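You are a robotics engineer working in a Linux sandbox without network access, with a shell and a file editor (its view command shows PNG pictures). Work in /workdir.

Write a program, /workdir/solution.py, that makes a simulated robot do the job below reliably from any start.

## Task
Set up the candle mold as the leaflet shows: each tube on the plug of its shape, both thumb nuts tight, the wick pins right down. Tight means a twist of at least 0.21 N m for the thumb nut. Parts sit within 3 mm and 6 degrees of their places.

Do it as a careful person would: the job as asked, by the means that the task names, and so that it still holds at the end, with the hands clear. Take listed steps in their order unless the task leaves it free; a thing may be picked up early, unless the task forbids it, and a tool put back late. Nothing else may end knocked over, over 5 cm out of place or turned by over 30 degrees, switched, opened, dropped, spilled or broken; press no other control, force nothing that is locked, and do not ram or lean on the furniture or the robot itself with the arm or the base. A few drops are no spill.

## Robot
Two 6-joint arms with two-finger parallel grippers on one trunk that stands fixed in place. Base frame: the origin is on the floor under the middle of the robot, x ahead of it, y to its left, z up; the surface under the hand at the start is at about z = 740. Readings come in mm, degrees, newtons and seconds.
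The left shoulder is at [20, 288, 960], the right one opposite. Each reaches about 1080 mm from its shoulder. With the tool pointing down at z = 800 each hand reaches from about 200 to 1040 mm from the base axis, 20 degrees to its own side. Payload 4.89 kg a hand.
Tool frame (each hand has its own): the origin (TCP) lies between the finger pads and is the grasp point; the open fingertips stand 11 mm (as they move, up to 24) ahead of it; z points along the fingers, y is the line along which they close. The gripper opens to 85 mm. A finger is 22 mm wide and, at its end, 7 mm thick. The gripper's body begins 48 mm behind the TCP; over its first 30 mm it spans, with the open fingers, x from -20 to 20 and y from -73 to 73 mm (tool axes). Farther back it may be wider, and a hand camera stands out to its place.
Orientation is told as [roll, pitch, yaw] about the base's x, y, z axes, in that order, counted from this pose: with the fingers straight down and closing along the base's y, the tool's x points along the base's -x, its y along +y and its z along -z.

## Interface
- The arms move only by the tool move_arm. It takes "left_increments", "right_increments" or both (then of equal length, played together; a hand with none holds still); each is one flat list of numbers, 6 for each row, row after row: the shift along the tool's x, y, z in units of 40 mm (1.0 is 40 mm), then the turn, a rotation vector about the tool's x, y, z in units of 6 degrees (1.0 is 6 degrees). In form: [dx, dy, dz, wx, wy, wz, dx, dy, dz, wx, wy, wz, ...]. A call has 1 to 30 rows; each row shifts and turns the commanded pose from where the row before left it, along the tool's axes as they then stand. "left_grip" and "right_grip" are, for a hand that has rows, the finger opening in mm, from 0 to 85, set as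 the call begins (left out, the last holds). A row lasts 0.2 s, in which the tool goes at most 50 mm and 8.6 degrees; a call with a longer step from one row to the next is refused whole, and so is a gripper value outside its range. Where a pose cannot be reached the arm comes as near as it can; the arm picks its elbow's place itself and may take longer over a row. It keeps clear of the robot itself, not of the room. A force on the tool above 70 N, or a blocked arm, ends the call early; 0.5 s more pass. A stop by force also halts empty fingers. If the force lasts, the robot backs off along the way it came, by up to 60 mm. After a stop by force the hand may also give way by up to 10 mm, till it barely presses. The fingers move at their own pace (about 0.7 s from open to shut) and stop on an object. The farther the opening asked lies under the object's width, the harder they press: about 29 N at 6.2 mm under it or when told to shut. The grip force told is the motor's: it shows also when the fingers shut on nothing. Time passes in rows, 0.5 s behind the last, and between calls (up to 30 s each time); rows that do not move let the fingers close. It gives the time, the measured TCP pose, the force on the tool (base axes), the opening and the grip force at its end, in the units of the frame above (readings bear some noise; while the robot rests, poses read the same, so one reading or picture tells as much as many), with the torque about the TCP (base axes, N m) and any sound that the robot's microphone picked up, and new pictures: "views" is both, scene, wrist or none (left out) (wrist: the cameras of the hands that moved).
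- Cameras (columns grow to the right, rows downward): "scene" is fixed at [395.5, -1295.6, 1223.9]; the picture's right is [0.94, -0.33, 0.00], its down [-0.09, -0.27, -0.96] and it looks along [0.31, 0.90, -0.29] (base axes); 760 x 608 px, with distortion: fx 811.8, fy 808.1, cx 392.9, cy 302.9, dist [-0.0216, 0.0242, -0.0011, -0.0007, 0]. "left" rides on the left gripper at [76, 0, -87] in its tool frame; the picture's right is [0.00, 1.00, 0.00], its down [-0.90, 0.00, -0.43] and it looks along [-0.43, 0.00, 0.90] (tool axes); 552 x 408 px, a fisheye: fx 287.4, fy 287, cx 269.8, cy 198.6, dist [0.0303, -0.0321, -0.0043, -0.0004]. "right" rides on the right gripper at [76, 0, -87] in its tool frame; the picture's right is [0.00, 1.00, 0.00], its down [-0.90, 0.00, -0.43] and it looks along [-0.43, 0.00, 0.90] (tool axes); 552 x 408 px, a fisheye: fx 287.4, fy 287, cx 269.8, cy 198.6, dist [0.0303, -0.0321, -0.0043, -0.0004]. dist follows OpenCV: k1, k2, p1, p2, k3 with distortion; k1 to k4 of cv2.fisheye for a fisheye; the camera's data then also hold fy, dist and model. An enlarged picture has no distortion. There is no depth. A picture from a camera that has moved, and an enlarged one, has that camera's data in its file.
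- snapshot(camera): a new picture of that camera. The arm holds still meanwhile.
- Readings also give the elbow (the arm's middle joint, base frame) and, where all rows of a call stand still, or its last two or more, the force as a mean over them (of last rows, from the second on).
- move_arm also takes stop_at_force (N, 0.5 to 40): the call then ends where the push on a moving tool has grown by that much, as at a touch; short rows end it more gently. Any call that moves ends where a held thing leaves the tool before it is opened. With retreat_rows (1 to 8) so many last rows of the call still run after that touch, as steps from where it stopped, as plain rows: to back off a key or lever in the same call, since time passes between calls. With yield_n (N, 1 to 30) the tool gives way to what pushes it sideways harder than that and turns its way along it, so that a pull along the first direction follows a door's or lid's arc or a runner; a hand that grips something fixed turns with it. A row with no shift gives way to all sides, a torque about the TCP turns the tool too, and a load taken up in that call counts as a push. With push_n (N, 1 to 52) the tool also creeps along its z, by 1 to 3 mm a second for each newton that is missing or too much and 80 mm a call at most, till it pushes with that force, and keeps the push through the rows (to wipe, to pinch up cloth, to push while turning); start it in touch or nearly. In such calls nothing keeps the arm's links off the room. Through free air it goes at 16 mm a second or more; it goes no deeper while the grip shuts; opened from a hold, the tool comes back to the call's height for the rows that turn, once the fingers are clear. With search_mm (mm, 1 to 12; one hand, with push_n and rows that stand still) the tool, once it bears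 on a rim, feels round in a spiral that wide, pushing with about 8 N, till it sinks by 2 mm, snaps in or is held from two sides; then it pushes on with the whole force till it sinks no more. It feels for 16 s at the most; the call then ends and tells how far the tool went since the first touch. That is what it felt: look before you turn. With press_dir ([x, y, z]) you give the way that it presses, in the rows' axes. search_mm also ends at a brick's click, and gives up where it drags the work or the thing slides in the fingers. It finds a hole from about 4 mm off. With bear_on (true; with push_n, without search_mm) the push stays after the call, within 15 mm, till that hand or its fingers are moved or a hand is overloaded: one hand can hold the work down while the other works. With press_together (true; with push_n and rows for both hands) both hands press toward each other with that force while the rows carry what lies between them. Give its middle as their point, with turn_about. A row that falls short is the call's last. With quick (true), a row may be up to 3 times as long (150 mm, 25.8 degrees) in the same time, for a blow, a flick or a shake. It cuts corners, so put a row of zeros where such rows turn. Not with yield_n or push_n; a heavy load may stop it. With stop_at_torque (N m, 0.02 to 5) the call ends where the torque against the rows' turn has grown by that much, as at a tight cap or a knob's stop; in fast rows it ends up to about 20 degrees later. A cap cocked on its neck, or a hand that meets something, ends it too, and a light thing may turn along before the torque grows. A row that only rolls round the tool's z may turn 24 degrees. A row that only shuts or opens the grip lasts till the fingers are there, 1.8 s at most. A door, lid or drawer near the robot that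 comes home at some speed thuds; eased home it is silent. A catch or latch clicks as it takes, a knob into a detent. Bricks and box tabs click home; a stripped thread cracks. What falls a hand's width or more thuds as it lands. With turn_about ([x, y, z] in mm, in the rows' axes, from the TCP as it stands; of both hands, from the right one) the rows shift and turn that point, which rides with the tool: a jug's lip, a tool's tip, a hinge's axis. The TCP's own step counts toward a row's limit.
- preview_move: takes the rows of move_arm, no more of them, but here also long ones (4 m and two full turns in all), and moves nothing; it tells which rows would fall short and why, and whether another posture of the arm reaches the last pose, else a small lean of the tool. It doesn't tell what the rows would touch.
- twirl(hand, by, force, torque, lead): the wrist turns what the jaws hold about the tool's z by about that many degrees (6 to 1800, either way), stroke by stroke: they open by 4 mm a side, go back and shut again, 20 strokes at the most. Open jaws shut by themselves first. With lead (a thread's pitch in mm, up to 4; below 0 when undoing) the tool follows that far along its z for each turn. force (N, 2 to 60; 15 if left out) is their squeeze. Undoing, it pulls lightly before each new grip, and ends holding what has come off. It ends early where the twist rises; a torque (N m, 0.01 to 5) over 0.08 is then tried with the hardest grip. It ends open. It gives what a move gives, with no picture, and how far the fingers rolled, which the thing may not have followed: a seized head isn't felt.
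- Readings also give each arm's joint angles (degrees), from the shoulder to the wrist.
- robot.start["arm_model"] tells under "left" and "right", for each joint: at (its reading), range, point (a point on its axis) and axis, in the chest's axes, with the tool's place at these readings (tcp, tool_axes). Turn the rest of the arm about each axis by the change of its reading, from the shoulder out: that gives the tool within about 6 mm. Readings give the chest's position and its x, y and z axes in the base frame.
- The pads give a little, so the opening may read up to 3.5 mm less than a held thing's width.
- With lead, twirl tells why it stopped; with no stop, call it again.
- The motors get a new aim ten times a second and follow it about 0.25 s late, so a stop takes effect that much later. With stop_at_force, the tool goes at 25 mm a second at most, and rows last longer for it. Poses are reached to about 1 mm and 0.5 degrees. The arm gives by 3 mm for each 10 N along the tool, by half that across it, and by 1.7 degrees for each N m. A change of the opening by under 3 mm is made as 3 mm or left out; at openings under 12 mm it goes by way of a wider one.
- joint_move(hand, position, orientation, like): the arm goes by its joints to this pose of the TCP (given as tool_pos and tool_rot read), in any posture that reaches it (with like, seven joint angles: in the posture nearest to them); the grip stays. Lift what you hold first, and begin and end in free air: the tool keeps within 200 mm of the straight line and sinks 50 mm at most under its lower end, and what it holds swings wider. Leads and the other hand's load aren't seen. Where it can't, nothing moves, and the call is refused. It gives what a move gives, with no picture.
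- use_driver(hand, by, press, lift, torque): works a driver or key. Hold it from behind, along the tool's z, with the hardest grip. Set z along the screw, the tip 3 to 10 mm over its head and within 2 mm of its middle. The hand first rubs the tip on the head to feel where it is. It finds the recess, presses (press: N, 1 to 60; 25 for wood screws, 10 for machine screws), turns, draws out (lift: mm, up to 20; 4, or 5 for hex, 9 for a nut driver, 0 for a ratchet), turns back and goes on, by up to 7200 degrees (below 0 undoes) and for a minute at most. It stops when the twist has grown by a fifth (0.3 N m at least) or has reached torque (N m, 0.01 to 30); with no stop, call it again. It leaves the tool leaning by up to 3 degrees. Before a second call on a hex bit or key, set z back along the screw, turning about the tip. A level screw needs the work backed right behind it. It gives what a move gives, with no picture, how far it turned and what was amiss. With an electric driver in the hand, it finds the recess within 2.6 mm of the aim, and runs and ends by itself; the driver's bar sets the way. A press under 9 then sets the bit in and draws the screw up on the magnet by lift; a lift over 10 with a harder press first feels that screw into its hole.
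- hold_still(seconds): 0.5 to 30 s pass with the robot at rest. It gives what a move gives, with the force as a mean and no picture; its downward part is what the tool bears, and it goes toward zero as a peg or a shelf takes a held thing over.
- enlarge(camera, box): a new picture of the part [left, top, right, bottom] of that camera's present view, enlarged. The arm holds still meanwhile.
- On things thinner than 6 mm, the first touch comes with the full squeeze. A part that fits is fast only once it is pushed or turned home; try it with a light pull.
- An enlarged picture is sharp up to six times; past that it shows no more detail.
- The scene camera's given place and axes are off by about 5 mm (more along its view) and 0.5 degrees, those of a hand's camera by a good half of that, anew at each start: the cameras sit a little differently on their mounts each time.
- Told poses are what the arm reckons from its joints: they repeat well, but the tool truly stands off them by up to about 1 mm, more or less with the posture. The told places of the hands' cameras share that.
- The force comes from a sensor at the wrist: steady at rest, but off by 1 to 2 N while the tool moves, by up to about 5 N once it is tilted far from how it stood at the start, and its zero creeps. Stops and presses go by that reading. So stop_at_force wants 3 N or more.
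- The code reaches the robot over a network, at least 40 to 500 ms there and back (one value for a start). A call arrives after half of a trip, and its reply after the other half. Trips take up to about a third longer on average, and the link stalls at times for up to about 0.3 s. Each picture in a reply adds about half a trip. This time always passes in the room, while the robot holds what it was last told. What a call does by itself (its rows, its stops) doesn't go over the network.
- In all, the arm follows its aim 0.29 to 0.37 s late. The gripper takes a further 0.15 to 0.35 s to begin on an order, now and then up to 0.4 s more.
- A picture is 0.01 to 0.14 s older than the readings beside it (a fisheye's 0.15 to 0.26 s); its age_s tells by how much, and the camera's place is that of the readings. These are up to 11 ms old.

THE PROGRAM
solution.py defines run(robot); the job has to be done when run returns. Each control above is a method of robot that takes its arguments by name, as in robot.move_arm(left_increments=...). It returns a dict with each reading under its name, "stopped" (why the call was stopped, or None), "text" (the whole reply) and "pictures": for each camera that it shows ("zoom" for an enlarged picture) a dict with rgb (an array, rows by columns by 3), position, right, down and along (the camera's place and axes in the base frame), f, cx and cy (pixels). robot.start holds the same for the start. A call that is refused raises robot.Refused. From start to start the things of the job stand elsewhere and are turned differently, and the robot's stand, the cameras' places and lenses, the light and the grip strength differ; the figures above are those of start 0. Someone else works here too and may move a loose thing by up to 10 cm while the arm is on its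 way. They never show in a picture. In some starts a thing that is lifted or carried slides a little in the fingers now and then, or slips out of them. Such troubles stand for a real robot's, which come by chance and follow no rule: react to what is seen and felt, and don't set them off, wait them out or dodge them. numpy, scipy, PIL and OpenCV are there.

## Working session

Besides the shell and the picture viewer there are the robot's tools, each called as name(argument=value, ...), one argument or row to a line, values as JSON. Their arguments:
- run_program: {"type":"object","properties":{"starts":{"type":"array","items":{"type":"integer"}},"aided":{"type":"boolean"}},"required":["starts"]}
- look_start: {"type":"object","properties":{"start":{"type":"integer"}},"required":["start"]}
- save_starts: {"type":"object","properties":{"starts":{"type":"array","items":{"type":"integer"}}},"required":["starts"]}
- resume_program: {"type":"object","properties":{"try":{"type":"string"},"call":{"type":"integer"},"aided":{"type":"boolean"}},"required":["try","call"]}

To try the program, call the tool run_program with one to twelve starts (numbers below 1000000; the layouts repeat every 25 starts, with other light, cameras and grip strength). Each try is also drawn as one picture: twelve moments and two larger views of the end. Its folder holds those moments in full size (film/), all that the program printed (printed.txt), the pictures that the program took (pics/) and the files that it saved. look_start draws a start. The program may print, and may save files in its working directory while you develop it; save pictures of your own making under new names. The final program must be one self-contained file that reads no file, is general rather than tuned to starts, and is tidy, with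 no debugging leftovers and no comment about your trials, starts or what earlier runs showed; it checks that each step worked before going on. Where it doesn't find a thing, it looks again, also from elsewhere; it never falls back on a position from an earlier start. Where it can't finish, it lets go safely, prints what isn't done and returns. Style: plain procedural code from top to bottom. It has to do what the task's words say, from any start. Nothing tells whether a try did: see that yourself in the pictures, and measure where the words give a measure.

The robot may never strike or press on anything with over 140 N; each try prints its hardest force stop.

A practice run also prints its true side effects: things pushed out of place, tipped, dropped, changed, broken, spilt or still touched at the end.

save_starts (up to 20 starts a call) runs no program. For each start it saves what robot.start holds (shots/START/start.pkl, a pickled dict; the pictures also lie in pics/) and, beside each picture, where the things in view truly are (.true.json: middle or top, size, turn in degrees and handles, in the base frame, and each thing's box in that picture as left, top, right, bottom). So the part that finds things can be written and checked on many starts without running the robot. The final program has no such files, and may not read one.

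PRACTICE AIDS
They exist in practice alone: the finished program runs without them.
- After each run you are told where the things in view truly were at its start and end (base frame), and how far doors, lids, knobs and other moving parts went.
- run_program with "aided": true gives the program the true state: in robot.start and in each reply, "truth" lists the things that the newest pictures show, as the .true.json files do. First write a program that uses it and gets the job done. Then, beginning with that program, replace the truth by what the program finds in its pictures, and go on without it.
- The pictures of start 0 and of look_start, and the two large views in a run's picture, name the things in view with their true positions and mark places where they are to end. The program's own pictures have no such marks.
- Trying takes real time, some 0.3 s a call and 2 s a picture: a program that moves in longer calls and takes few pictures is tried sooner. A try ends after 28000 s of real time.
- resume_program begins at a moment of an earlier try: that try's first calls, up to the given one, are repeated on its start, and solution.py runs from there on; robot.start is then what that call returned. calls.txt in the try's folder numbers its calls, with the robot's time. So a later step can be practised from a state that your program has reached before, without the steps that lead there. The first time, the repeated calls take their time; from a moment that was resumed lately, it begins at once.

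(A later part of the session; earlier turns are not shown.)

```bash
cd /workdir && wc -l src/*.py && cat src/30_parts.py src/40_vision.py
```

```text
   20 src/10_head.py
   99 src/20_geom.py
  161 src/30_parts.py
  319 src/40_vision.py
  190 src/50_arm.py
  297 src/60_look.py
  274 src/70_plan.py
  417 src/80_job.py
 1777 total

# ---------------------------------------------------------------- the parts

STUD_X, STUD_TOP, BASE_TOP = 125.0, 131.0, 16.0
STUD_ENDS = np.array([(-STUD_X, 0, 0), (STUD_X, 0, 0)])
SEAL_PLATE, SEAL_TOP = 8.0, 16.0
TUBE_HEIGHT, BAR_HEIGHT, REST_HEIGHT = 75.0, 12.0, 14.0
NUT_HEIGHT, NUT_COLLAR = 16.0, 4.0
PIN_LENGTH, PIN_HEAD = 112.0, 19.0
PLUG_X = {"round": -70.0, "hex": 0.0, "square": 70.0}
SIDES = {"round": 0, "hex": 6, "square": 4}
TUBES, PLATES = tuple(PLUG_X), ("seal", "bar")
NAMES = {"base": "base", "seal": "seal", "round": "round tube", "hex": "hexagonal tube", "square": "square tube",
         "bar": "clamp bar", "nut": "thumb nut", "pin": "wick pin"}
TURNED_OVER, END_FOR_END = frame((0, 0, SEAL_PLATE), (180, 0, 0)), frame(turn=(0, 0, 180))
ON_ITS_SIDE = frame((0, BAR_HEIGHT / 2, 12), (90, 0, 0))

# Colour steps from the inside of an edge to its outside; only their sign is used.
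ANY, LIGHT, DARK = (0, 0, 0), (1, 1, 1), (-1, -1, -1)
RED, BLUE, GREY, BRASS = (1, -1.25, 0), (-1, 0, 1.3), (-0.5, 0.3, 1), (0.65, 0, -1)
UP = np.array([0.0, 0.0, 1.0])


def rim(sides, apothem, x, z, count):
    """Points round a level circle or polygon, with their directions along and outward."""
    if sides:
        angle = np.repeat(np.arange(sides), count // sides) * 2 * np.pi / sides + np.pi / 2
        along = np.tile(np.linspace(-0.85, 0.85, count // sides), sides) * np.tan(np.pi / sides)
    else:
        angle, along = np.arange(count) * 2 * np.pi / count, np.zeros(count)
    outward = np.stack([np.cos(angle), np.sin(angle), 0 * angle], axis=1)
    tangent = np.cross(UP, outward)
    return apothem * (outward + along[:, None] * tangent) + (x, 0, z), tangent, outward


def facing(edge, eye, toward=True):
    """The stretch of a rim whose wall faces the eye, or faces away from it."""
    keep = (np.sum((eye - edge[0]) * edge[2], axis=1) > 0) == toward
    return tuple(column[keep] for column in edge)


def flanks(sides, apothem, x, low, high, eye, count):
    """The two upright lines that bound a rod or a prism as the eye sees it."""
    offset = eye[:2] - (x, 0)
    bearing, distance = np.arctan2(offset[1], offset[0]), norm(offset)
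    radius = apothem / np.cos(np.pi / sides) if sides else apothem
    if distance < radius * 1.2:
        return np.zeros((3, 0, 3))
    angle = bearing + np.array([-1, 1]) * np.arccos(radius / distance)
    if sides:
        corners = (np.arange(sides) + 0.5) * 2 * np.pi / sides + np.pi / 2
        spread = np.sin(corners - bearing) / (distance - radius * np.cos(corners - bearing))
        angle = corners[[spread.argmin(), spread.argmax()]]
    angle = np.repeat(angle, count)
    outward = np.stack([np.cos(angle), np.sin(angle), 0 * angle], axis=1)
    height = np.tile(np.linspace(low, high, count), 2)
    return radius * outward + (x, 0, 0) + height[:, None] * UP, np.tile(UP, (2 * count, 1)), outward


def cylinder(sides, apothem, low, high, eye, count):
    """The silhouette of a rod or a prism, and the whole rim of an end that faces the eye."""
    bottom, top = (rim(sides, apothem, 0, z, count) for z in (low, high))
    return [bottom if eye[2] < low else facing(bottom, eye), top if eye[2] > high else facing(top, eye),
            flanks(sides, apothem, 0, 0.9 * low + 0.1 * high, 0.1 * low + 0.9 * high, eye, count // 4)]


def line(start, end, outward, count=16):
    points = np.linspace(start, end, count)
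    return points, np.tile(unit(points[-1] - points[0]), (count, 1)), np.tile(outward, (count, 1))


def pin_point(eye):
    """The silhouette of a pin's conical point."""
    opening = np.degrees(np.arccos(np.clip(0.25 * eye[2] / (norm(eye[:2]) + 1e-9), -1, 1)))
    bearing = np.degrees(np.arctan2(eye[1], eye[0]))
    sides = [standing(0, 0, 0, bearing + angle) for angle in (-opening, opening)]
    return [line(*apply(side, [(0.6, 0, 0.4), (1.9, 0, 5.6)]), side[:3, 0] - UP / 4, 8) for side in sides]


def plate(length, width, corner, low, high, eye):
    """The silhouette of a flat oblong plate."""
    edges, (back, front) = [], (low, high) if eye[2] > low else (high, low)
    for outward, away, half in (((1, 0, 0), length, width), ((-1, 0, 0), length, width),
                                ((0, 1, 0), width, length), ((0, -1, 0), width, length)):
        outward, away, half = np.array(outward, float), away / 2, half / 2 - corner - 1
        tangent = np.cross(UP, outward)
        along = np.linspace(-half, half, int(10 + half / 3))[:, None]
        points = outward * away + along * tangent + UP * (back if eye @ outward > away else front)
        edges.append((points, tangent + 0 * along, outward + 0 * along))
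    return tuple(np.vstack(column) for column in zip(*edges))


def outline(kind, eye):
    """A part's visible edges in its own frame: points, tangents, outward directions, colour steps."""
    clear_top = eye[2] - 0.25 * norm(eye[:2])
    neck = PIN_LENGTH - PIN_HEAD
    if kind == "base":
        edges = [(plate(299.4, 99.4, 3, 1, BASE_TOP - 0.8, eye), BLUE)]
        for x in (-STUD_X, STUD_X):
            edges.append((rim(0, 3.0, x, STUD_TOP, 20), ANY))
            edges.append((flanks(0, 4.0, x, STUD_TOP - 20, STUD_TOP - 3, eye, 10), ANY))
    elif kind == "seal" and eye[2] < 0:
        edges = [(plate(280, 58, 6, 0, SEAL_PLATE, eye), RED)]
        edges += [(rim(0, 4.6, x, 0, 16), ANY) for x in (-STUD_X, STUD_X)]
        edges += [(rim(0, 2.3, x, 0, 16), ANY) for x in PLUG_X.values()]
    elif kind == "seal":
        edges = [(plate(280, 58, 6, 0, SEAL_PLATE, eye), RED)]
        edges += [(rim(0, 4.6, x, SEAL_PLATE, 16), ANY) for x in (-STUD_X, STUD_X)]
        for tube, x in PLUG_X.items():
            edges.append((rim(SIDES[tube], 19.0, x, SEAL_TOP, 48), LIGHT))
            edges.append((rim(SIDES[tube], 12.0, x, SEAL_TOP, 36), DARK))
    elif kind in ("bar", "bar over mold"):
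        edges = [(plate(280, 24, 3, 0, BAR_HEIGHT, eye), DARK if kind == "bar" else ANY)]
        edges += [(rim(0, 4.6, x, BAR_HEIGHT, 20), ANY) for x in (-STUD_X, STUD_X)]
        edges += [(rim(0, 2.7, x, BAR_HEIGHT, 16), ANY) for x in PLUG_X.values()]
    elif kind == "nut" and clear_top > NUT_HEIGHT:
        edges = [(rim(0, 14.0, 0, NUT_HEIGHT, 48), ANY), (rim(0, 4.3, 0, NUT_HEIGHT, 24), ANY),
                 (facing(rim(0, 14.25, 0, NUT_COLLAR, 48), eye), BRASS)]
    elif kind == "nut":
        edges = [(edge, ANY) for edge in cylinder(0, 14.1, NUT_COLLAR, NUT_HEIGHT, eye, 36)]
        edges += [(facing(rim(0, 9.0, 0, 0, 32), eye), ANY)] * bool(eye[2] < NUT_HEIGHT)
        edges += [(rim(0, 5.25, 0, 0, 24), ANY)] * bool(eye[2] < -norm(eye[:2]) / 4)
    elif kind in ("pin", "whole pin") and clear_top > PIN_LENGTH:
        edges = [(facing(rim(0, 7.6, 0, PIN_LENGTH - 3, 32), eye, False), GREY),
                 (rim(0, 6.1, 0, PIN_LENGTH, 24), ANY),
                 (facing(rim(0, 7.6, 0, neck + 1, 32), eye), ANY),
                 (flanks(0, 7.6, 0, neck + 2, PIN_LENGTH - 4, eye, 8), ANY),
                 (flanks(0, 2.0, 0, 34 if kind == "pin" else 8, neck - 25, eye, 12), ANY)]
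        if kind == "whole pin":
            edges += [(edge, ANY) for edge in pin_point(eye)]
    elif kind in ("pin", "whole pin"):
        edges = [(edge, ANY) for edge in (*cylinder(0, 6.1, neck, PIN_LENGTH, eye, 20)[:2], *pin_point(eye),
                                          flanks(0, 7.5, 0, neck + 2, PIN_LENGTH - 4, eye, 8),
                                          flanks(0, 2.0, 0, 8, neck - 10, eye, 16))]
    elif clear_top > TUBE_HEIGHT:
        sides = SIDES[kind]
        edges = [(rim(sides, 25.0, 0, TUBE_HEIGHT, 72), ANY),
                 (rim(sides, 22.5, 0, TUBE_HEIGHT, 72), np.negative(GREY)),
                 (flanks(sides, 25.0, 0, 3, TUBE_HEIGHT - 6, eye, 10), ANY),
                 (facing(rim(sides, 25.0, 0, 0, 36), eye), ANY)]
    else:
        edges = [(edge, ANY) for edge in cylinder(SIDES[kind], 25.0, 0, TUBE_HEIGHT, eye, 60)]
    columns = [np.vstack([edge[i] for edge, _ in edges]) for i in range(3)]
    return (*columns, np.vstack([np.tile(step, (len(edge[0]), 1)) for edge, step in edges]))


def solids(kind, pose):
    """Blocks that enclose a part."""
    if kind == "base":
        return [box(pose, (-150, -50, 0), (150, 50, BASE_TOP))] + [
            box(pose, (x - 4, -4, 0), (x + 4, 4, STUD_TOP)) for x in (-STUD_X, STUD_X)]
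    if kind == "seal":
        return [box(pose, (-140, -29, 0), (140, 29, SEAL_PLATE)),
                box(pose, (-92, -22, 0), (92, 22, SEAL_TOP))]
    if kind == "pin":
        return [box(pose, (-2, -2, 0), (2, 2, PIN_LENGTH)),
                box(pose, (-7.5, -7.5, PIN_LENGTH - PIN_HEAD), (7.5, 7.5, PIN_LENGTH))]
    x, y, z = {"bar": (140, 12, BAR_HEIGHT), "nut": (14, 14, NUT_HEIGHT),
               "hex": (28, 25, TUBE_HEIGHT)}.get(kind, (25, 25, TUBE_HEIGHT))
    return [box(pose, (-x, -y, 0), (x, y, z))]


# ---------------------------------------------------------------- pictures

PLACES = 16


def make_view(picture, tool, gap, mount):
    """A picture with all that is needed to project into it.  mount corrects the camera's told place."""
    told = np.eye(4)
    left, _, right = np.linalg.svd(np.array([picture[axis] for axis in ("right", "down", "along")]).T)
    told[:3, :3], told[:3, 3] = left @ right, picture["position"]
    return SimpleNamespace(
        image=cv2.GaussianBlur(np.asarray(picture["rgb"], np.float32), (0, 0), 0.6),
        camera=tool @ mount @ inv(tool) @ told, tool=tool, screens=gripper_blocks(tool, gap),
        focal=np.array([picture["f"], picture.get("fy", picture["f"])]),
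        centre=np.array([picture["cx"], picture["cy"]]) - 0.5,
        fisheye=picture["dist"] if picture.get("model") == "fisheye" else None)


def remounted(view, mount):
    """The same view with a further correction of the camera's place on the hand."""
    view = SimpleNamespace(**vars(view))
    view.camera = view.tool @ mount @ inv(view.tool) @ view.camera
    return view


def project(view, points):
    """Pixels of points; those far off the camera's axis land outside the picture."""
    local = apply(inv(view.camera), points)
    radius = np.hypot(local[..., 0], local[..., 1]) + 1e-9
    angle = np.arctan2(radius, local[..., 2])
    if view.fisheye is None:
        spread = np.tan(np.minimum(angle, 1.5))
    else:
        spread = angle * (1 + sum(k * angle ** (2 * i + 2) for i, k in enumerate(view.fisheye)))
    spread = np.where(angle < 0.95, spread, 10.0)
    return view.centre + view.focal * local[..., :2] * (spread / radius)[..., None]


def in_sight(view, points, margin=2, screens=()):
    pixels = project(view, points)
    inside = np.all((pixels > margin) & (pixels < np.array(view.image.shape[1::-1]) - 1 - margin), axis=1)
    inside[inside] = ~hidden_by([*view.screens, *screens], view.camera[:3, 3], points[inside])
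    return inside


def sample(image, pixels):
    pixels = pixels.astype(np.float32)
    return cv2.remap(image, pixels[..., 0], pixels[..., 1], cv2.INTER_LINEAR, borderMode=cv2.BORDER_REPLICATE)


def find_edges(view, kind, pose, reach, screens):
    """Search across each visible edge point of a part for steps of colour in the picture.

    Row by row the result tells how clear a step there is at each of evenly spaced places, and
    exactly how far off it lies, in mm across the line of sight.
    """
    eye = view.camera[:3, 3]
    points, tangent, outward, colour = outline(kind, apply(inv(pose), eye))
    points, tangent, outward = apply(pose, points), tangent @ pose[:3, :3].T, outward @ pose[:3, :3].T
    seen = in_sight(view, points, 4, screens)
    if not seen.any():
        return None
    points, tangent, outward, colour = (column[seen] for column in (points, tangent, outward, colour))
    grain = norm(points - eye, axis=1) / view.focal[0]
    pitch = np.maximum(grain / 2, reach / PLACES)
    across = unit(np.cross(points - eye, tangent))
    across *= np.sign(np.sum(across * outward, axis=1))[:, None]
    origin = project(view, points)
    sideways = project(view, points + across * pitch[:, None]) - origin
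    lengthways = unit(project(view, points + tangent * grain[:, None]) - origin)
    line = origin[:, None] + np.arange(-PLACES - 3, PLACES + 4)[:, None] * sideways[:, None]
    strips = np.array([sample(view.image, line + shift * lengthways[:, None]) for shift in (-2, -1, 0, 1, 2)])
    profile = strips.mean(axis=0)
    change = profile[:, :-4] - profile[:, 4:]
    strength = norm(change, axis=2)
    before, middle, after = strength[:, :-2], strength[:, 1:-1], strength[:, 2:]
    peak = (middle >= before) & (middle > after) & (np.einsum("ijk,ik->ij", change[:, 1:-1], colour) >= 0)
    slant = norm(strips[0] - strips[-1], axis=2)[:, 3:-3]
    clarity = peak * np.sqrt(np.clip((middle - 3 - 0.7 * slant) / 20, 0, 1))
    vertex = 0.5 * (before - after) / np.minimum(before - 2 * middle + after, -1e-6)
    offset = (np.arange(-PLACES, PLACES + 1) + np.clip(vertex, -0.5, 0.5)) * pitch[:, None]
    return SimpleNamespace(points=points, across=across, grain=grain, pitch=pitch, offset=offset,
                           clarity=clarity * (0.6 + 0.4 * np.minimum(middle / 80, 1)))


def motion_terms(edges, about):
    """How the edge points move across the line of sight as the part shifts along and turns about a frame's axes."""
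    turning = np.radians(np.cross(edges.points - about[:3, 3], edges.across))
    return np.hstack([edges.across @ about[:3, :3], turning @ about[:3, :3]])


def best_jump(terms, clarity, pitch, spread):
    """Of many small moves of a part, the one that puts most of its edge points on steps of colour."""
    merit = cv2.GaussianBlur(cv2.dilate(clarity, np.ones((1, 3))), (7, 1), 1.5)
    merit = np.pad(merit, ((0, 0), (1, 1)))
    random, best = np.random.default_rng(0), np.zeros(len(spread))
    for scale in (1.0, 0.4, 0.15):
        jumps = np.vstack([best, best + random.uniform(-1, 1, (1200, len(spread))) * spread * scale])
        places = np.clip(np.rint(jumps @ terms.T / pitch).astype(int) + PLACES + 1, 0, 2 * PLACES + 2)
        best = jumps[merit[np.arange(len(terms)), places].sum(axis=1).argmax()]
    return best


def fit(kind, guess, views, slack, reach, about=None, screens=(), mount_slack=None):
    """Fit a part's outline to the pictures.

    slack tells how far the guess may be off along and about the axes of the frame `about`, and reach
    how far from the guess an edge is looked for.  With mount_slack the camera's place on the hand is
    fitted too.  The result holds the pose, the number of matched points, their share of the visible
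    outline, that share again in the direction of motion where it is least, and the mount's correction.
    """
    about = guess if about is None else about
    slack = np.concatenate([slack, np.full(6, 1e-6) if mount_slack is None else mount_slack])
    change, pose, mount, matched, firmness = np.zeros(12), guess, np.eye(4), np.zeros(1), 0.0
    for stage in range(5):
        terms, found = [], []
        for view in views:
            edges = find_edges(remounted(view, mount), kind, pose, reach * 0.5 ** stage, screens)
            if edges is not None:
                found.append(edges)
                terms.append(np.hstack([motion_terms(edges, about), -motion_terms(edges, view.tool)]))
        if not found:
            break
        terms = np.vstack(terms)
        offsets, grain, pitch, clarities = (np.concatenate([vars(edges)[key] for edges in found])
                                            for key in ("offset", "grain", "pitch", "clarity"))
        noise = 0.1 + 0.5 * grain
        step = best_jump(terms, clarities, pitch, slack * 0.4 ** stage) if stage < 2 else np.zeros(12)
        for width in np.geomspace(6 if stage < 3 else 3, 1.5, 8):
            width = np.maximum(width * pitch, noise)[:, None]
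            weights = clarities / (1 + ((offsets - (terms @ step)[:, None]) / width) ** 2) ** 2
            pick = np.arange(len(terms)), weights.argmax(axis=1)
            weighted = terms.T * 0.2 * weights[pick] / noise ** 2
            step = np.linalg.solve(weighted @ terms + np.diag(slack ** -2),
                                   weighted @ offsets[pick] - change / slack ** 2)
        change += step
        pose = about @ frame(change[:3], change[3:6]) @ inv(about) @ guess
        mount = frame(change[6:9], change[9:])
        matched = np.minimum(clarities[pick] / 0.6, 1) * np.exp(-((offsets[pick] - terms @ step) / (1.5 * noise)) ** 2)
        levers = terms * slack / noise[:, None]
        firmness = eigvalsh(levers.T * matched @ levers + 10 * np.eye(12), levers.T @ levers + 10 * np.eye(12))[0]
    # The outline of the seal's plain underside matches its top as well, so it counts for less.
    share = matched.mean() * (0.6 if kind == "seal" and pose[2, 2] < -0.3 else 1)
    return SimpleNamespace(pose=pose, support=matched.sum(), share=share, firmness=firmness, mount=mount)


# ---------------------------------------------------------------- finding parts on the table

CELL = 2.0
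WORK_AREA = np.array([[470.0, -800.0], [1100.0, 460.0]])


def ramp(values, start, end):
    return np.clip((values - start) / (end - start), 0, 1)


def likeness(view, kind):
    """How much each pixel looks like a part, by its colour against the table's."""
    red, green, blue = np.log(view.image + 5).transpose(2, 0, 1)
    red, blue = red - green, blue - green
    wood = (red > 0.04) & (red < 0.3) & (blue < -0.15) & (blue > -0.45) & (green > 4.5)
    if not wood.any():
        return np.zeros_like(red)
    red, green, blue = (channel - np.median(channel[wood]) for channel in (red, green, blue))
    if kind == "base":
        return np.maximum(ramp(blue - red, 0.35, 0.5), 0.6 * np.maximum(ramp(red, 0.25, 0.45), ramp(-green, 0.5, 0.9)))
    if kind == "seal":
        return ramp(red, 0.25, 0.45)
    if kind == "bar":
        return ramp(-green, 0.2, 0.6) * ramp(blue - red, 0.05, 0.2) * ramp(red, -0.25, -0.18)
    if kind == "nut":
        glare = ramp(green, 0.12, 0.25) * ramp(-red, 0.03, 0.1) * ramp(blue, 0.1, 0)
        return np.maximum(ramp(-blue, 0.15, 0.45), glare)
    if kind == "bright metal":
        return ramp(blue - red, 0.08, 0.22) * ramp(green, -0.35, -0.1)
    if kind == "bare table":
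        relief = cv2.morphologyEx(cv2.GaussianBlur(green, (0, 0), 1), cv2.MORPH_GRADIENT, np.ones((7, 7)))
        return ramp(relief, 0.25, 0.15) * ramp(abs(blue - red), 0.3, 0.2) * ramp(green, -0.7, -0.5)
    return ramp(-green, 0.1, 0.9) * ramp(abs(blue - red), 0.5, 0.3)


def plan_view(views, kind, height):
    """The views' likeness to something, merged on a level plane at a height over the table."""
    grid = np.stack(np.meshgrid(*(np.arange(*span, CELL) for span in WORK_AREA.T), [TABLE + height]), -1)[:, :, 0]
    total, weights = 0.0, 1e-3
    for view in views:
        steepness = unit(view.camera[:3, 3] - grid)[..., 2] ** 4
        weight = steepness * in_sight(view, grid.reshape(-1, 3)).reshape(steepness.shape)
        total = total + weight * sample(likeness(view, kind), project(view, grid))
        weights = weights + weight
    return (total / weights).astype(np.float32)


def footprint(length, width, yaw):
    """A filter that answers to an oblong (or, with no length, round) patch with a free border."""
    reach = np.ceil((np.hypot(length, width) / 2 + 10) / CELL)
    x, y = np.meshgrid(*[np.arange(-reach, reach + 1) * CELL] * 2)
    cos, sin = np.cos(np.radians(yaw)), np.sin(np.radians(yaw))
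    beyond = np.hypot(x, y) - width / 2
    if length:
        beyond = np.maximum(abs(x * cos + y * sin) - length / 2, abs(y * cos - x * sin) - width / 2)
    inner, border = beyond < 0, (beyond > 3) & (beyond < 10)
    return (inner / inner.sum() - border / border.sum()).astype(np.float32)


def peaks(score, least, apart, count):
    """The cells of a plan with the highest scores, some way apart: column, row and place on the table."""
    score, found = score.copy(), []
    while len(found) < count and score.max() > least:
        row, column = np.unravel_index(score.argmax(), score.shape)
        found.append((column, row, WORK_AREA[0] + CELL * np.array([column, row])))
        cv2.circle(score, (int(column), int(row)), int(apart / CELL), 0, -1)
    return found


def leaflet_in(plan):
    """The cells that the leaflet covers, and those behind it: it is as bright as the metal parts, but much wider."""
    bright = cv2.morphologyEx((plan > 0.5).astype(np.uint8), cv2.MORPH_CLOSE, np.ones((41, 1)))
    wide = cv2.morphologyEx(bright, cv2.MORPH_OPEN, np.ones((101, 13)))
    wide[:, :plan.shape[1] // 2] = 0
    return np.maximum.accumulate(cv2.dilate(wide, np.ones((41, 7))), axis=1) > 0


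def patches(views, kind, length, width, height, count=6):
    """Poses on the table under the patches of this look, size and height that stand out most."""
    plan = plan_view(views, kind, height)
    yaws = np.arange(0, 180, 3) if length else [0]
    scores = np.array([cv2.filter2D(plan, -1, footprint(length, width, yaw), borderType=cv2.BORDER_CONSTANT)
                       for yaw in yaws])
    best = scores.max(axis=0)
    if kind == "bright metal" or kind in TUBES:
        best[leaflet_in(plan_view(views, "bright metal", height) if kind in TUBES else plan)] = 0
    return [standing(*place, TABLE, yaws[scores[:, row, column].argmax()])
            for column, row, place in peaks(best, 0.12, width * 0.6 + 12, count)]


def lying(spot, height, along, yaw=0.0, pitch=0.0):
    """The pose of a part on its side, with the point that far along its axis at a height over a spot."""
    return spot @ standing(0, 0, height, yaw) @ frame(turn=(0, 90 + pitch, 0)) @ standing(0, 0, -along, 90)


def nut_stances(spot):
    """A nut on a spot: upright, upside down, and on its edge."""
    on_edge = [lying(spot, 14, 10, yaw) for yaw in range(0, 360, 30)]
    return [spot, spot @ frame((0, 0, NUT_HEIGHT), (180, 0, 0)), *on_edge]


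def tube_guesses(views, kind, floor):
    yaws = {"round": (0,), "hex": (0, 20, 40), "square": (0, 22, 45, 67)}[kind]
    return [[spot @ standing(0, 0, floor, yaw) for yaw in yaws] for spot in patches(views, kind, 0, 46, floor + 75)]


def upright_guesses(views, kind):
    """For each patch that may be a part as it was laid out, the poses that it may have there."""
    if kind == "base":
        return [[spot] for spot in patches(views, kind, 300, 100, 12, 3)]
    if kind == "seal":
        return [[spot @ standing(0, 0, 9, end) @ frame(turn=(roll, 0, 0)) for end in (0, 180) for roll in (0, -20, 20)]
                for spot in patches(views, kind, 280, 58, 15, 2)]
    if kind == "bar":
        return [[raised(spot, height) for height in (0, 7, REST_HEIGHT)]
                for spot in patches(views, kind, 280, 26, 18, 2)]
    if kind == "nut":
        return [[spot] for spot in patches(views, kind, 0, 28, 12)]
    if kind == "pin":
        # The pins stand evenly spaced in their block, so two of them point to a third that is hard to make out.
        spots = patches(views, "bright metal", 0, 15, 110)
        spots += [2 * second - first for first, second in permutations(spots, 2) if 44 < norm(second - first) < 56]
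        return [[raised(spot, 6)] for spot in spots]
    return tube_guesses(views, kind, 0)


def plate_over(views, kind, spot):
    """The pose, at any height and slant near a spot, in which a plate best covers what looks like it in all views."""
    half = WIDTH[kind] / 2
    probes = np.array([(x, side * (half + out), 5, -np.sign(out)) for x in np.linspace(-125, 125, 6)
                       for side in (-1, 1) for out in (-6, 8)] +
                      [(end * (140 + out), y, 5, -np.sign(out)) for y in (-half / 2, 0, half / 2)
                       for end in (-1, 1) for out in (-8, 10)])
    masks = [cv2.GaussianBlur(likeness(view, kind), (0, 0), 2) for view in views]
    random = np.random.default_rng(0)
    moves = random.uniform((-70, -50, 0, -35, -40, -25), (70, 50, 130, 35, 40, 25), (1500, 6))
    for _ in range(12):
        turns = Rotation.from_euler("xyz", moves[:, 3:], degrees=True).as_matrix()
        points = apply(spot, probes[:, :3] @ turns.transpose(0, 2, 1) + moves[:, None, :3])
        scores = sum(sample(mask, project(view, points)) for view, mask in zip(views, masks)) @ probes[:, 3]
        best = moves[np.argsort(-scores)[:40]]
        moves = random.multivariate_normal(best.mean(axis=0), 1.5 * np.cov(best.T), 600)
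    return spot @ frame(best[0, :3], Rotation.from_euler("xyz", best[0, 3:], degrees=True).as_rotvec(degrees=True))


def fallen_guesses(views, kind):
    """The same for a part that has been dropped; it may have come to rest on the mold or on something else."""
    if kind == "nut":
        return [nut_stances(raised(spot, floor))
                for floor in (0, BASE_TOP, SEAT["bar"] + BAR_HEIGHT)
                for spot in patches(views, kind, 0, 26, floor + 14, 4)]
    if kind == "pin":
        return [[lying(spot, floor + 7.5, PIN_LENGTH - PIN_HEAD / 2, yaw, pitch)
                 for yaw in range(0, 360, 12) for pitch in (0, 18)]
                for floor in (0, BASE_TOP) for spot in patches(views, "bright metal", 0, 17, floor + 11, 4)]
    if kind in TUBES:
        return tube_guesses(views, kind, 26) + [
            [lying(spot, floor + 25, TUBE_HEIGHT / 2, yaw) for yaw in (0, -15, 15)]
            for floor in (0, 26) for spot in patches(views, "bright metal", 75, 36, floor + 47, 4)]
    poses = [plate_over(views, kind, spot)
             for spot in patches(views, kind, 280, WIDTH[kind], 40, 2 if kind == "seal" else 4)]
    if kind == "seal":
        poses += [pose @ TURNED_OVER for pose in poses]
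    else:
        poses += [spot @ ON_ITS_SIDE for spot in patches(views, kind, 280, 14, 16, 2)]
    return [[pose, pose @ END_FOR_END] for pose in poses]


def free_room(views):
    """A plan that tells how far the bare table reaches all round each cell."""
    bare = np.pad(plan_view(views, "bare table", 5) > 0.6, 1).astype(np.uint8)
    return cv2.distanceTransform(bare, cv2.DIST_L2, 5)[1:-1, 1:-1] * CELL
```

```bash
cd /workdir && cat src/60_look.py
```

```text
# ---------------------------------------------------------------- looking for parts and measuring them

STATIONS = (("right", 660, -480, 0), ("right", 660, -150, 0), ("right", 850, -450, 150), ("right", 840, -130, 165),
            ("left", 660, 170, 0), ("left", 845, 150, -165))
LEAST_SHARE = {"base": 0.45, "seal": 0.33, "bar": 0.45, "nut": 0.45, "pin": 0.35, **dict.fromkeys(TUBES, 0.44)}


def edge_points(kind, pose, eye):
    return apply(pose, outline(kind, apply(inv(pose), eye))[0])


def shown(view, kind, pose):
    """The share of a part's outline that a view takes in."""
    return in_sight(view, edge_points(kind, pose, view.camera[:3, 3]), 6).mean()


def best_views(views, kind, pose):
    """Up to three views that show a part well, the fullest and nearest first."""
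    def merit(view):
        return shown(view, kind, pose) ** 3 / norm(view.camera[:3, 3] - pose[:3, 3]) ** 2
    views = sorted(views, key=merit, reverse=True)
    return [view for view in views[:3] if merit(view) >= 0.45 * merit(views[0])]


def stack_blocks(base_pose):
    """The blocks of the parts on the mold, for any pose of the base."""
    shift = base_pose @ inv(state.base.pose)
    return [block for part in state.parts if part.where == "mold" for block in solids(part.kind, shift @ part.pose)]


def middle_of(kind, pose):
    """A part's frame, shifted to the middle of the zone where it is gripped."""
    return pose @ frame((0, 0, np.mean(GRIP_ZONE[kind]) if kind in GRIP_ZONE else 0))


def slack_of(kind, pose):
    """How far a rough pose of a part may be off, along and about the part's axes."""
    if kind in (*PLATES, "base"):
        return {"seal": (12, 8, 8, 6, 4, 3), "bar": (14, 8, 5, 2, 4, 3), "base": (10, 10, 3, 0.5, 0.5, 3)}[kind]
    spin = 10 if SIDES.get(kind) else 0.01
    if lean_of(pose) > 45:
        return (5, 2, 6, 10 if kind == "pin" else 2, 10, spin / 5)
    if pose[2, 3] > TABLE + 20:
        return (6, 6, 5, 4, 4, spin)
    return (6, 6, 2, 1.5, 1.5, spin) if kind == "pin" else (6, 6, 2, 0.4, 0.4, spin)


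def recognise(views, kind, groups):
    """Of each group of guesses, the one that fits the pictures best; the best match of all comes first."""
    found = []
    for guesses in groups:
        chosen = best_views(views, kind, guesses[0])
        screens = stack_blocks(guesses[0]) if kind == "base" else ()

        def refit(pose, among):
            return fit(kind, pose, among, slack_of(kind, pose), 10, middle_of(kind, pose), screens)

        match = max((refit(guess, chosen[:1]) for guess in guesses), key=lambda match: match.support)
        chosen = best_views(views, kind, match.pose)
        if kind == "pin" and fallen(match.pose):
            match = refit(match.pose, chosen)
        match.share = np.mean([fit(kind, match.pose, [view], (5, 5, 4, 1, 0.5, 1), 8, screens=screens).share
                               for view in chosen])
        found.append(match)
    return sorted(found, key=lambda match: -match.share)


def within_reach(hand, tool, spare=8):
    """The tool pose, drawn toward the arm as far as is needed to reach it."""
    while posture(hand, tool).spare < spare:
        tool = frame(outward_of(hand, tool) * -5) @ tool
    return frame((0, min(0, SIDE_LIMIT - posture(hand, tool).wrist[:, 1].max()), 0)) @ tool


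def survey():
    """Pictures of the whole work area; each survey looks from other places than the one before."""
    shift = frame(((0, 0, 0), (-50, 60, 30), (30, -70, 0), (-110, -40, 60))[state.surveys % 4])
    state.surveys += 1
    views = {hand: [] for hand in HANDS}
    for hand, x, y, yaw in STATIONS:
        station = within_reach(hand, shift @ pointing_down(x, y, 1050, yaw))
        travel(hand, station, grip=None if state.held[hand] else 85)
        views[hand].append(snapshot(hand))
        views[hand][-1].screens += load_blocks(hand, tool_of(hand))
    return views


def calibrate(hand):
    """Find where the camera truly sits on the hand, by looking at the base while the hand turns and shifts."""
    centre = within_reach(hand, pointing_down(*state.base.pose[:2, 3], 1000))
    straight = centre @ frame(turn=(0, 0, -posture(hand, centre).last_joint))
    views = []
    for turn, shift in ((-115, 0), (115, 0), (0, 0), (0, 100)):
        travel(hand, straight @ frame((shift, 0, 0), (0, 0, turn)))
        views.append(close_view(hand, edge_points("base", state.base.pose, tool_of(hand)[:3, 3]), 15))
    match = fit("base", level(state.base.pose), views, (8, 8, 0.05, 0.3, 0.3, 1.5), 12,
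                mount_slack=(3, 3, 3, 0.4, 0.4, 0.4))
    if match.share < 0.5:
        raise Trouble("the base is not where it was seen")
    state.mount[hand] = match.mount @ state.mount[hand]
    state.base.pose = match.pose


def screens_for(hand, tool, target):
    """What may hide a part from the hand camera: the load and the other parts."""
    blocks = load_blocks(hand, tool)
    for part in state.parts:
        if part.where == "mold" and (target.where != "mold" or part.order > target.order):
            blocks += solids(part.kind, part.pose)
    return [(pose, half + 1) for pose, half in blocks]


def shift_mold(shift):
    for part in (state.base, *state.parts):
        if part.where == "mold":
            part.pose = shift @ part.pose


def viewpoint(hand, kind, pose, near, probes, target):
    """The tool pose, turned like `near` and not far from it, whose picture pins down some points of a part best."""
    def doubt(tool):
        view = lens_view(hand, tool, gap_of(hand))
        eye = view.camera[:3, 3]
        points, tangent = outline(kind, apply(inv(pose), eye))[:2]
        points, tangent = apply(pose, points), tangent @ pose[:3, :3].T
        seen = in_sight(view, points, 12, screens_for(hand, tool, target))
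        edges = SimpleNamespace(points=points[seen], across=unit(np.cross(points - eye, tangent))[seen])
        terms = motion_terms(edges, pose) * (1000 / norm(edges.points - eye, axis=1))[:, None]
        spread = inv(terms.T @ terms + 0.01 * np.eye(6))
        ends = SimpleNamespace(points=np.repeat(probes, 3, axis=0), across=np.tile(np.eye(3), (len(probes), 1)))
        levers = motion_terms(ends, pose)
        return np.sqrt(np.trace(levers @ spread @ levers.T) / len(probes)) + 0.001 * norm(tool - near)
    options = [frame(pose[:3, :3] @ (x, y, z)) @ aloft(hand, near)
               for x in (-80, -40, 0, 40, 80) for y in (-70, -35, 0, 35, 70) for z in (0, 50)]
    return min((tool for tool in options if reachable(hand, tool)), key=doubt, default=aloft(hand, near))


def look_at(hand, kind, guesses, margin=8.0, screens=()):
    """An enlarged picture that takes in a part at any of these poses."""
    eye = lens_view(hand, tool_of(hand), 0).camera[:3, 3]
    return close_view(hand, np.vstack([edge_points(kind, guess, eye) for guess in guesses]), margin, screens)


def best_fit(kind, guesses, views, slack=None, reach=8, about=None, screens=()):
    """Fit a part to close pictures, beginning with each of the guesses till one leads to a clear match."""
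    look = "bar over mold" if kind == "bar" and guesses[0][2, 3] > TABLE + 60 else kind
    matches = []
    for guess in guesses:
        doubt, pivot = (slack, about) if slack else (slack_of(kind, guess), middle_of(kind, guess))
        for scale in (1.0, 0.5):
            matches.append(fit(look, guess, views, np.multiply(doubt, scale), reach * scale, pivot, screens))
            if kind in PLATES and lean_of(guess) < 45:
                # The long sides of a plate match even where it is shifted along them.
                matches[-1].share *= ramp(matches[-1].firmness, -0.04, 0.1)
        if max(match.share for match in matches) > 0.75:
            break
    return max(matches, key=lambda match: match.share)


def measure(hand, kind, guess, slack, reach, screens=(), margin=8.0):
    return best_fit(kind, [guess], [look_at(hand, kind, [guess], margin, screens)], slack, reach, screens=screens)


def stances(kind, pose):
    """The ways in which a part may truly lie that seems to be at a pose."""
    middle = middle_of(kind, pose)
    if kind in PLATES:
        ways = [pose, level(pose), raised(level(pose), REST_HEIGHT)]
        if kind == "seal":
            ways += [pose @ END_FOR_END, pose @ TURNED_OVER, pose @ TURNED_OVER @ END_FOR_END]
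        else:
            ways.append(level(pose) @ ON_ITS_SIDE)
        return [way @ frame((shift, 0, 0)) for shift in (0, -22, 22, -44, 44) for way in ways]
    if kind == "nut":
        return [pose, *nut_stances(frame(middle[:3, 3] - UP * np.interp(pose[2, 2], (-1, 0, 1), (6, 14, 10))))]
    if kind == "pin" and fallen(pose):
        return [raised(middle @ frame(turn=(pitch, 0, 0)) @ inv(middle) @ pose, height)
                for height in (0, -6, 6) for pitch in (0, -10, 10)]
    return [pose]


def measure_loose(hand, part, hover):
    """Measure a part before it is taken: from just above, or from two sides if it has fallen or was missed."""
    kind, guesses = part.kind, stances(part.kind, part.pose)
    middle, views, places = middle_of(kind, part.pose)[:3, 3], [], [hover]
    if fallen(part.pose) or part.failed:
        centre = apply(solids(kind, part.pose)[0][0], (0, 0, 0))
        above = pointing_down(*centre, np.degrees(np.arctan2(-hover[0, 1], hover[1, 1])))
        places = [within_reach(hand, aloft(hand, above @ frame((-30, side, 0)))) for side in (-35, 35)]
    part.where = "lost"
    state.misses.append(middle)
    for place in places:
        travel(hand, place, grip=WIDTH[kind] + 25)
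        screens = screens_for(hand, place, part)
        views.append(look_at(hand, kind, guesses, screens=screens))
    match = best_fit(kind, guesses, views, screens=screens)
    if match.share < (0.4 if len(views) == 1 else 0.33):
        raise Trouble(f"the {NAMES[kind]} is not where it was seen")
    part.pose, part.where = match.pose, "table"
    state.misses.pop()


def measure_target(hand, target, near, probes):
    """Measure the base, or the bar on it, from close to the tool pose that will work on it."""
    shift_mold(level(state.base.pose) @ inv(state.base.pose))
    travel(hand, viewpoint(hand, target.kind, target.pose, near, probes, target))
    match = measure(hand, target.kind, target.pose, (4, 4, 0.5, 0.15, 0.15, 1.5), 8,
                    screens=screens_for(hand, tool_of(hand), target))
    if match.share < 0.4:
        state.stale = True
        raise Trouble(f"the {NAMES[target.kind]} is not where it was seen")
    shift_mold(match.pose @ inv(target.pose))


def squash_of(part):
    """The scaling of a held part: the rubber seal gives to the width between the fingers."""
    return np.diag([1, gap_of(part.hand) / WIDTH["seal"] if part.kind == "seal" else 1, 1, 1])


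def measure_load(hand):
    """Measure how the part sits in the fingers, as it may have slid or tipped in them, and hand back the picture."""
    part, tool = state.held[hand], tool_of(hand)
    squashed = squash_of(part)
    floor, top = GRIP_ZONE[part.kind]
    guesses = [raised(tool @ frame(turn=(0, tip, 0)), -slide) @ part.in_hand @ squashed
               for tip in (0, -5, 5) for slide in np.arange(0, top - floor, 5)]
    kind = "whole pin" if part.kind == "pin" else part.kind
    view = look_at(hand, kind, guesses)
    match = best_fit(kind, guesses, [view], (3, 1, 3, 3, 3, 1), 6, about=tool)
    if match.share < 0.3:
        raise Trouble(f"the {NAMES[part.kind]} is not in the fingers as it should be")
    part.in_hand = inv(tool) @ match.pose @ inv(squashed)
    return view


def find_base(views):
    matches = recognise(views, "base", upright_guesses(views, "base") + [[state.base.pose]] * bool(state.calibrated))
    if not matches or matches[0].share < LEAST_SHARE["base"]:
        raise Trouble("the base is not to be seen")
    pose = matches[0].pose
    flip = pose[:3, 0] @ state.base.pose[:3, 0] < 0
    shift_mold(level(pose @ frame(turn=(0, 0, 180 * flip))) @ inv(state.base.pose))


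def guesses_for(views, alike):
    """Groups of poses at which to look for some loose parts of one kind, more of them once one has gone astray."""
    kind = alike[0].kind
    groups = upright_guesses(views, kind)
    if state.surveys > 1:
        groups += [[part.pose] for part in alike] + [[hole] for hole in state.pin_holes if kind == "pin"]
        if any(part.where == "lost" or fallen(part.pose) for part in alike):
            groups += fallen_guesses(views, kind)
            groups += [[place_of(part, spin, SEAT[kind]) for spin in (0, 180)] for part in alike]
    return groups


def takes_up(part, point):
    """Whether a part leaves no room for another one's middle at a point."""
    return (min(distance_to(block, point) for block in solids(part.kind, part.pose)) < 1
            or part.kind in ("pin", "nut") and norm(middle_of(part.kind, part.pose)[:3, 3] - point) < 19)


def find_loose_parts(views):
    """Give each loose part the best match of its kind that no other part explains."""
    loose, ranked = [part for part in state.parts if part.where in ("table", "lost")], []
    for kind in dict.fromkeys(part.kind for part in loose):
        for match in recognise(views, kind, guesses_for(views, [part for part in loose if part.kind == kind])):
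            middle = middle_of(kind, match.pose)[:3, 3]
            if match.share > LEAST_SHARE[kind]:
                ranked.append((match.share - sum(0.15 for miss in state.misses if norm(miss - middle) < 12),
                               kind, match.pose, middle))
    for part in loose:
        part.where = "lost"
    for _, kind, pose, middle in sorted(ranked, key=lambda entry: -entry[0]):
        wanted = [part for part in loose if part.kind == kind and part.where == "lost"]
        if wanted and not any(takes_up(part, middle) for part in state.parts if part.where in ("table", "mold")):
            part = min(wanted, key=lambda part: norm((part.pose - pose)[:3, 3]))
            part.pose, part.where = pose, "table"


def find_parts():
    """Survey the table and bring the places of the base and of all loose parts up to date."""
    views = survey()
    find_base(views["right"] + views["left"])
    for hand in reversed(HANDS):
        if hand not in state.calibrated:
            calibrate(hand)
            state.calibrated.add(hand)
            views[hand] = [remounted(view, state.mount[hand]) for view in views[hand]]
    find_loose_parts(views["right"] + views["left"])
    state.room = free_room(views["right"] + views["left"])
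    for part in state.parts:
        if part.kind == "pin" and part.where == "table" and not fallen(part.pose) and part.pose[2, 3] < TABLE + 12:
            if all(norm((hole - part.pose)[:3, 3]) > 20 for hole in state.pin_holes):
                state.pin_holes.append(part.pose)
    state.stale = False
```

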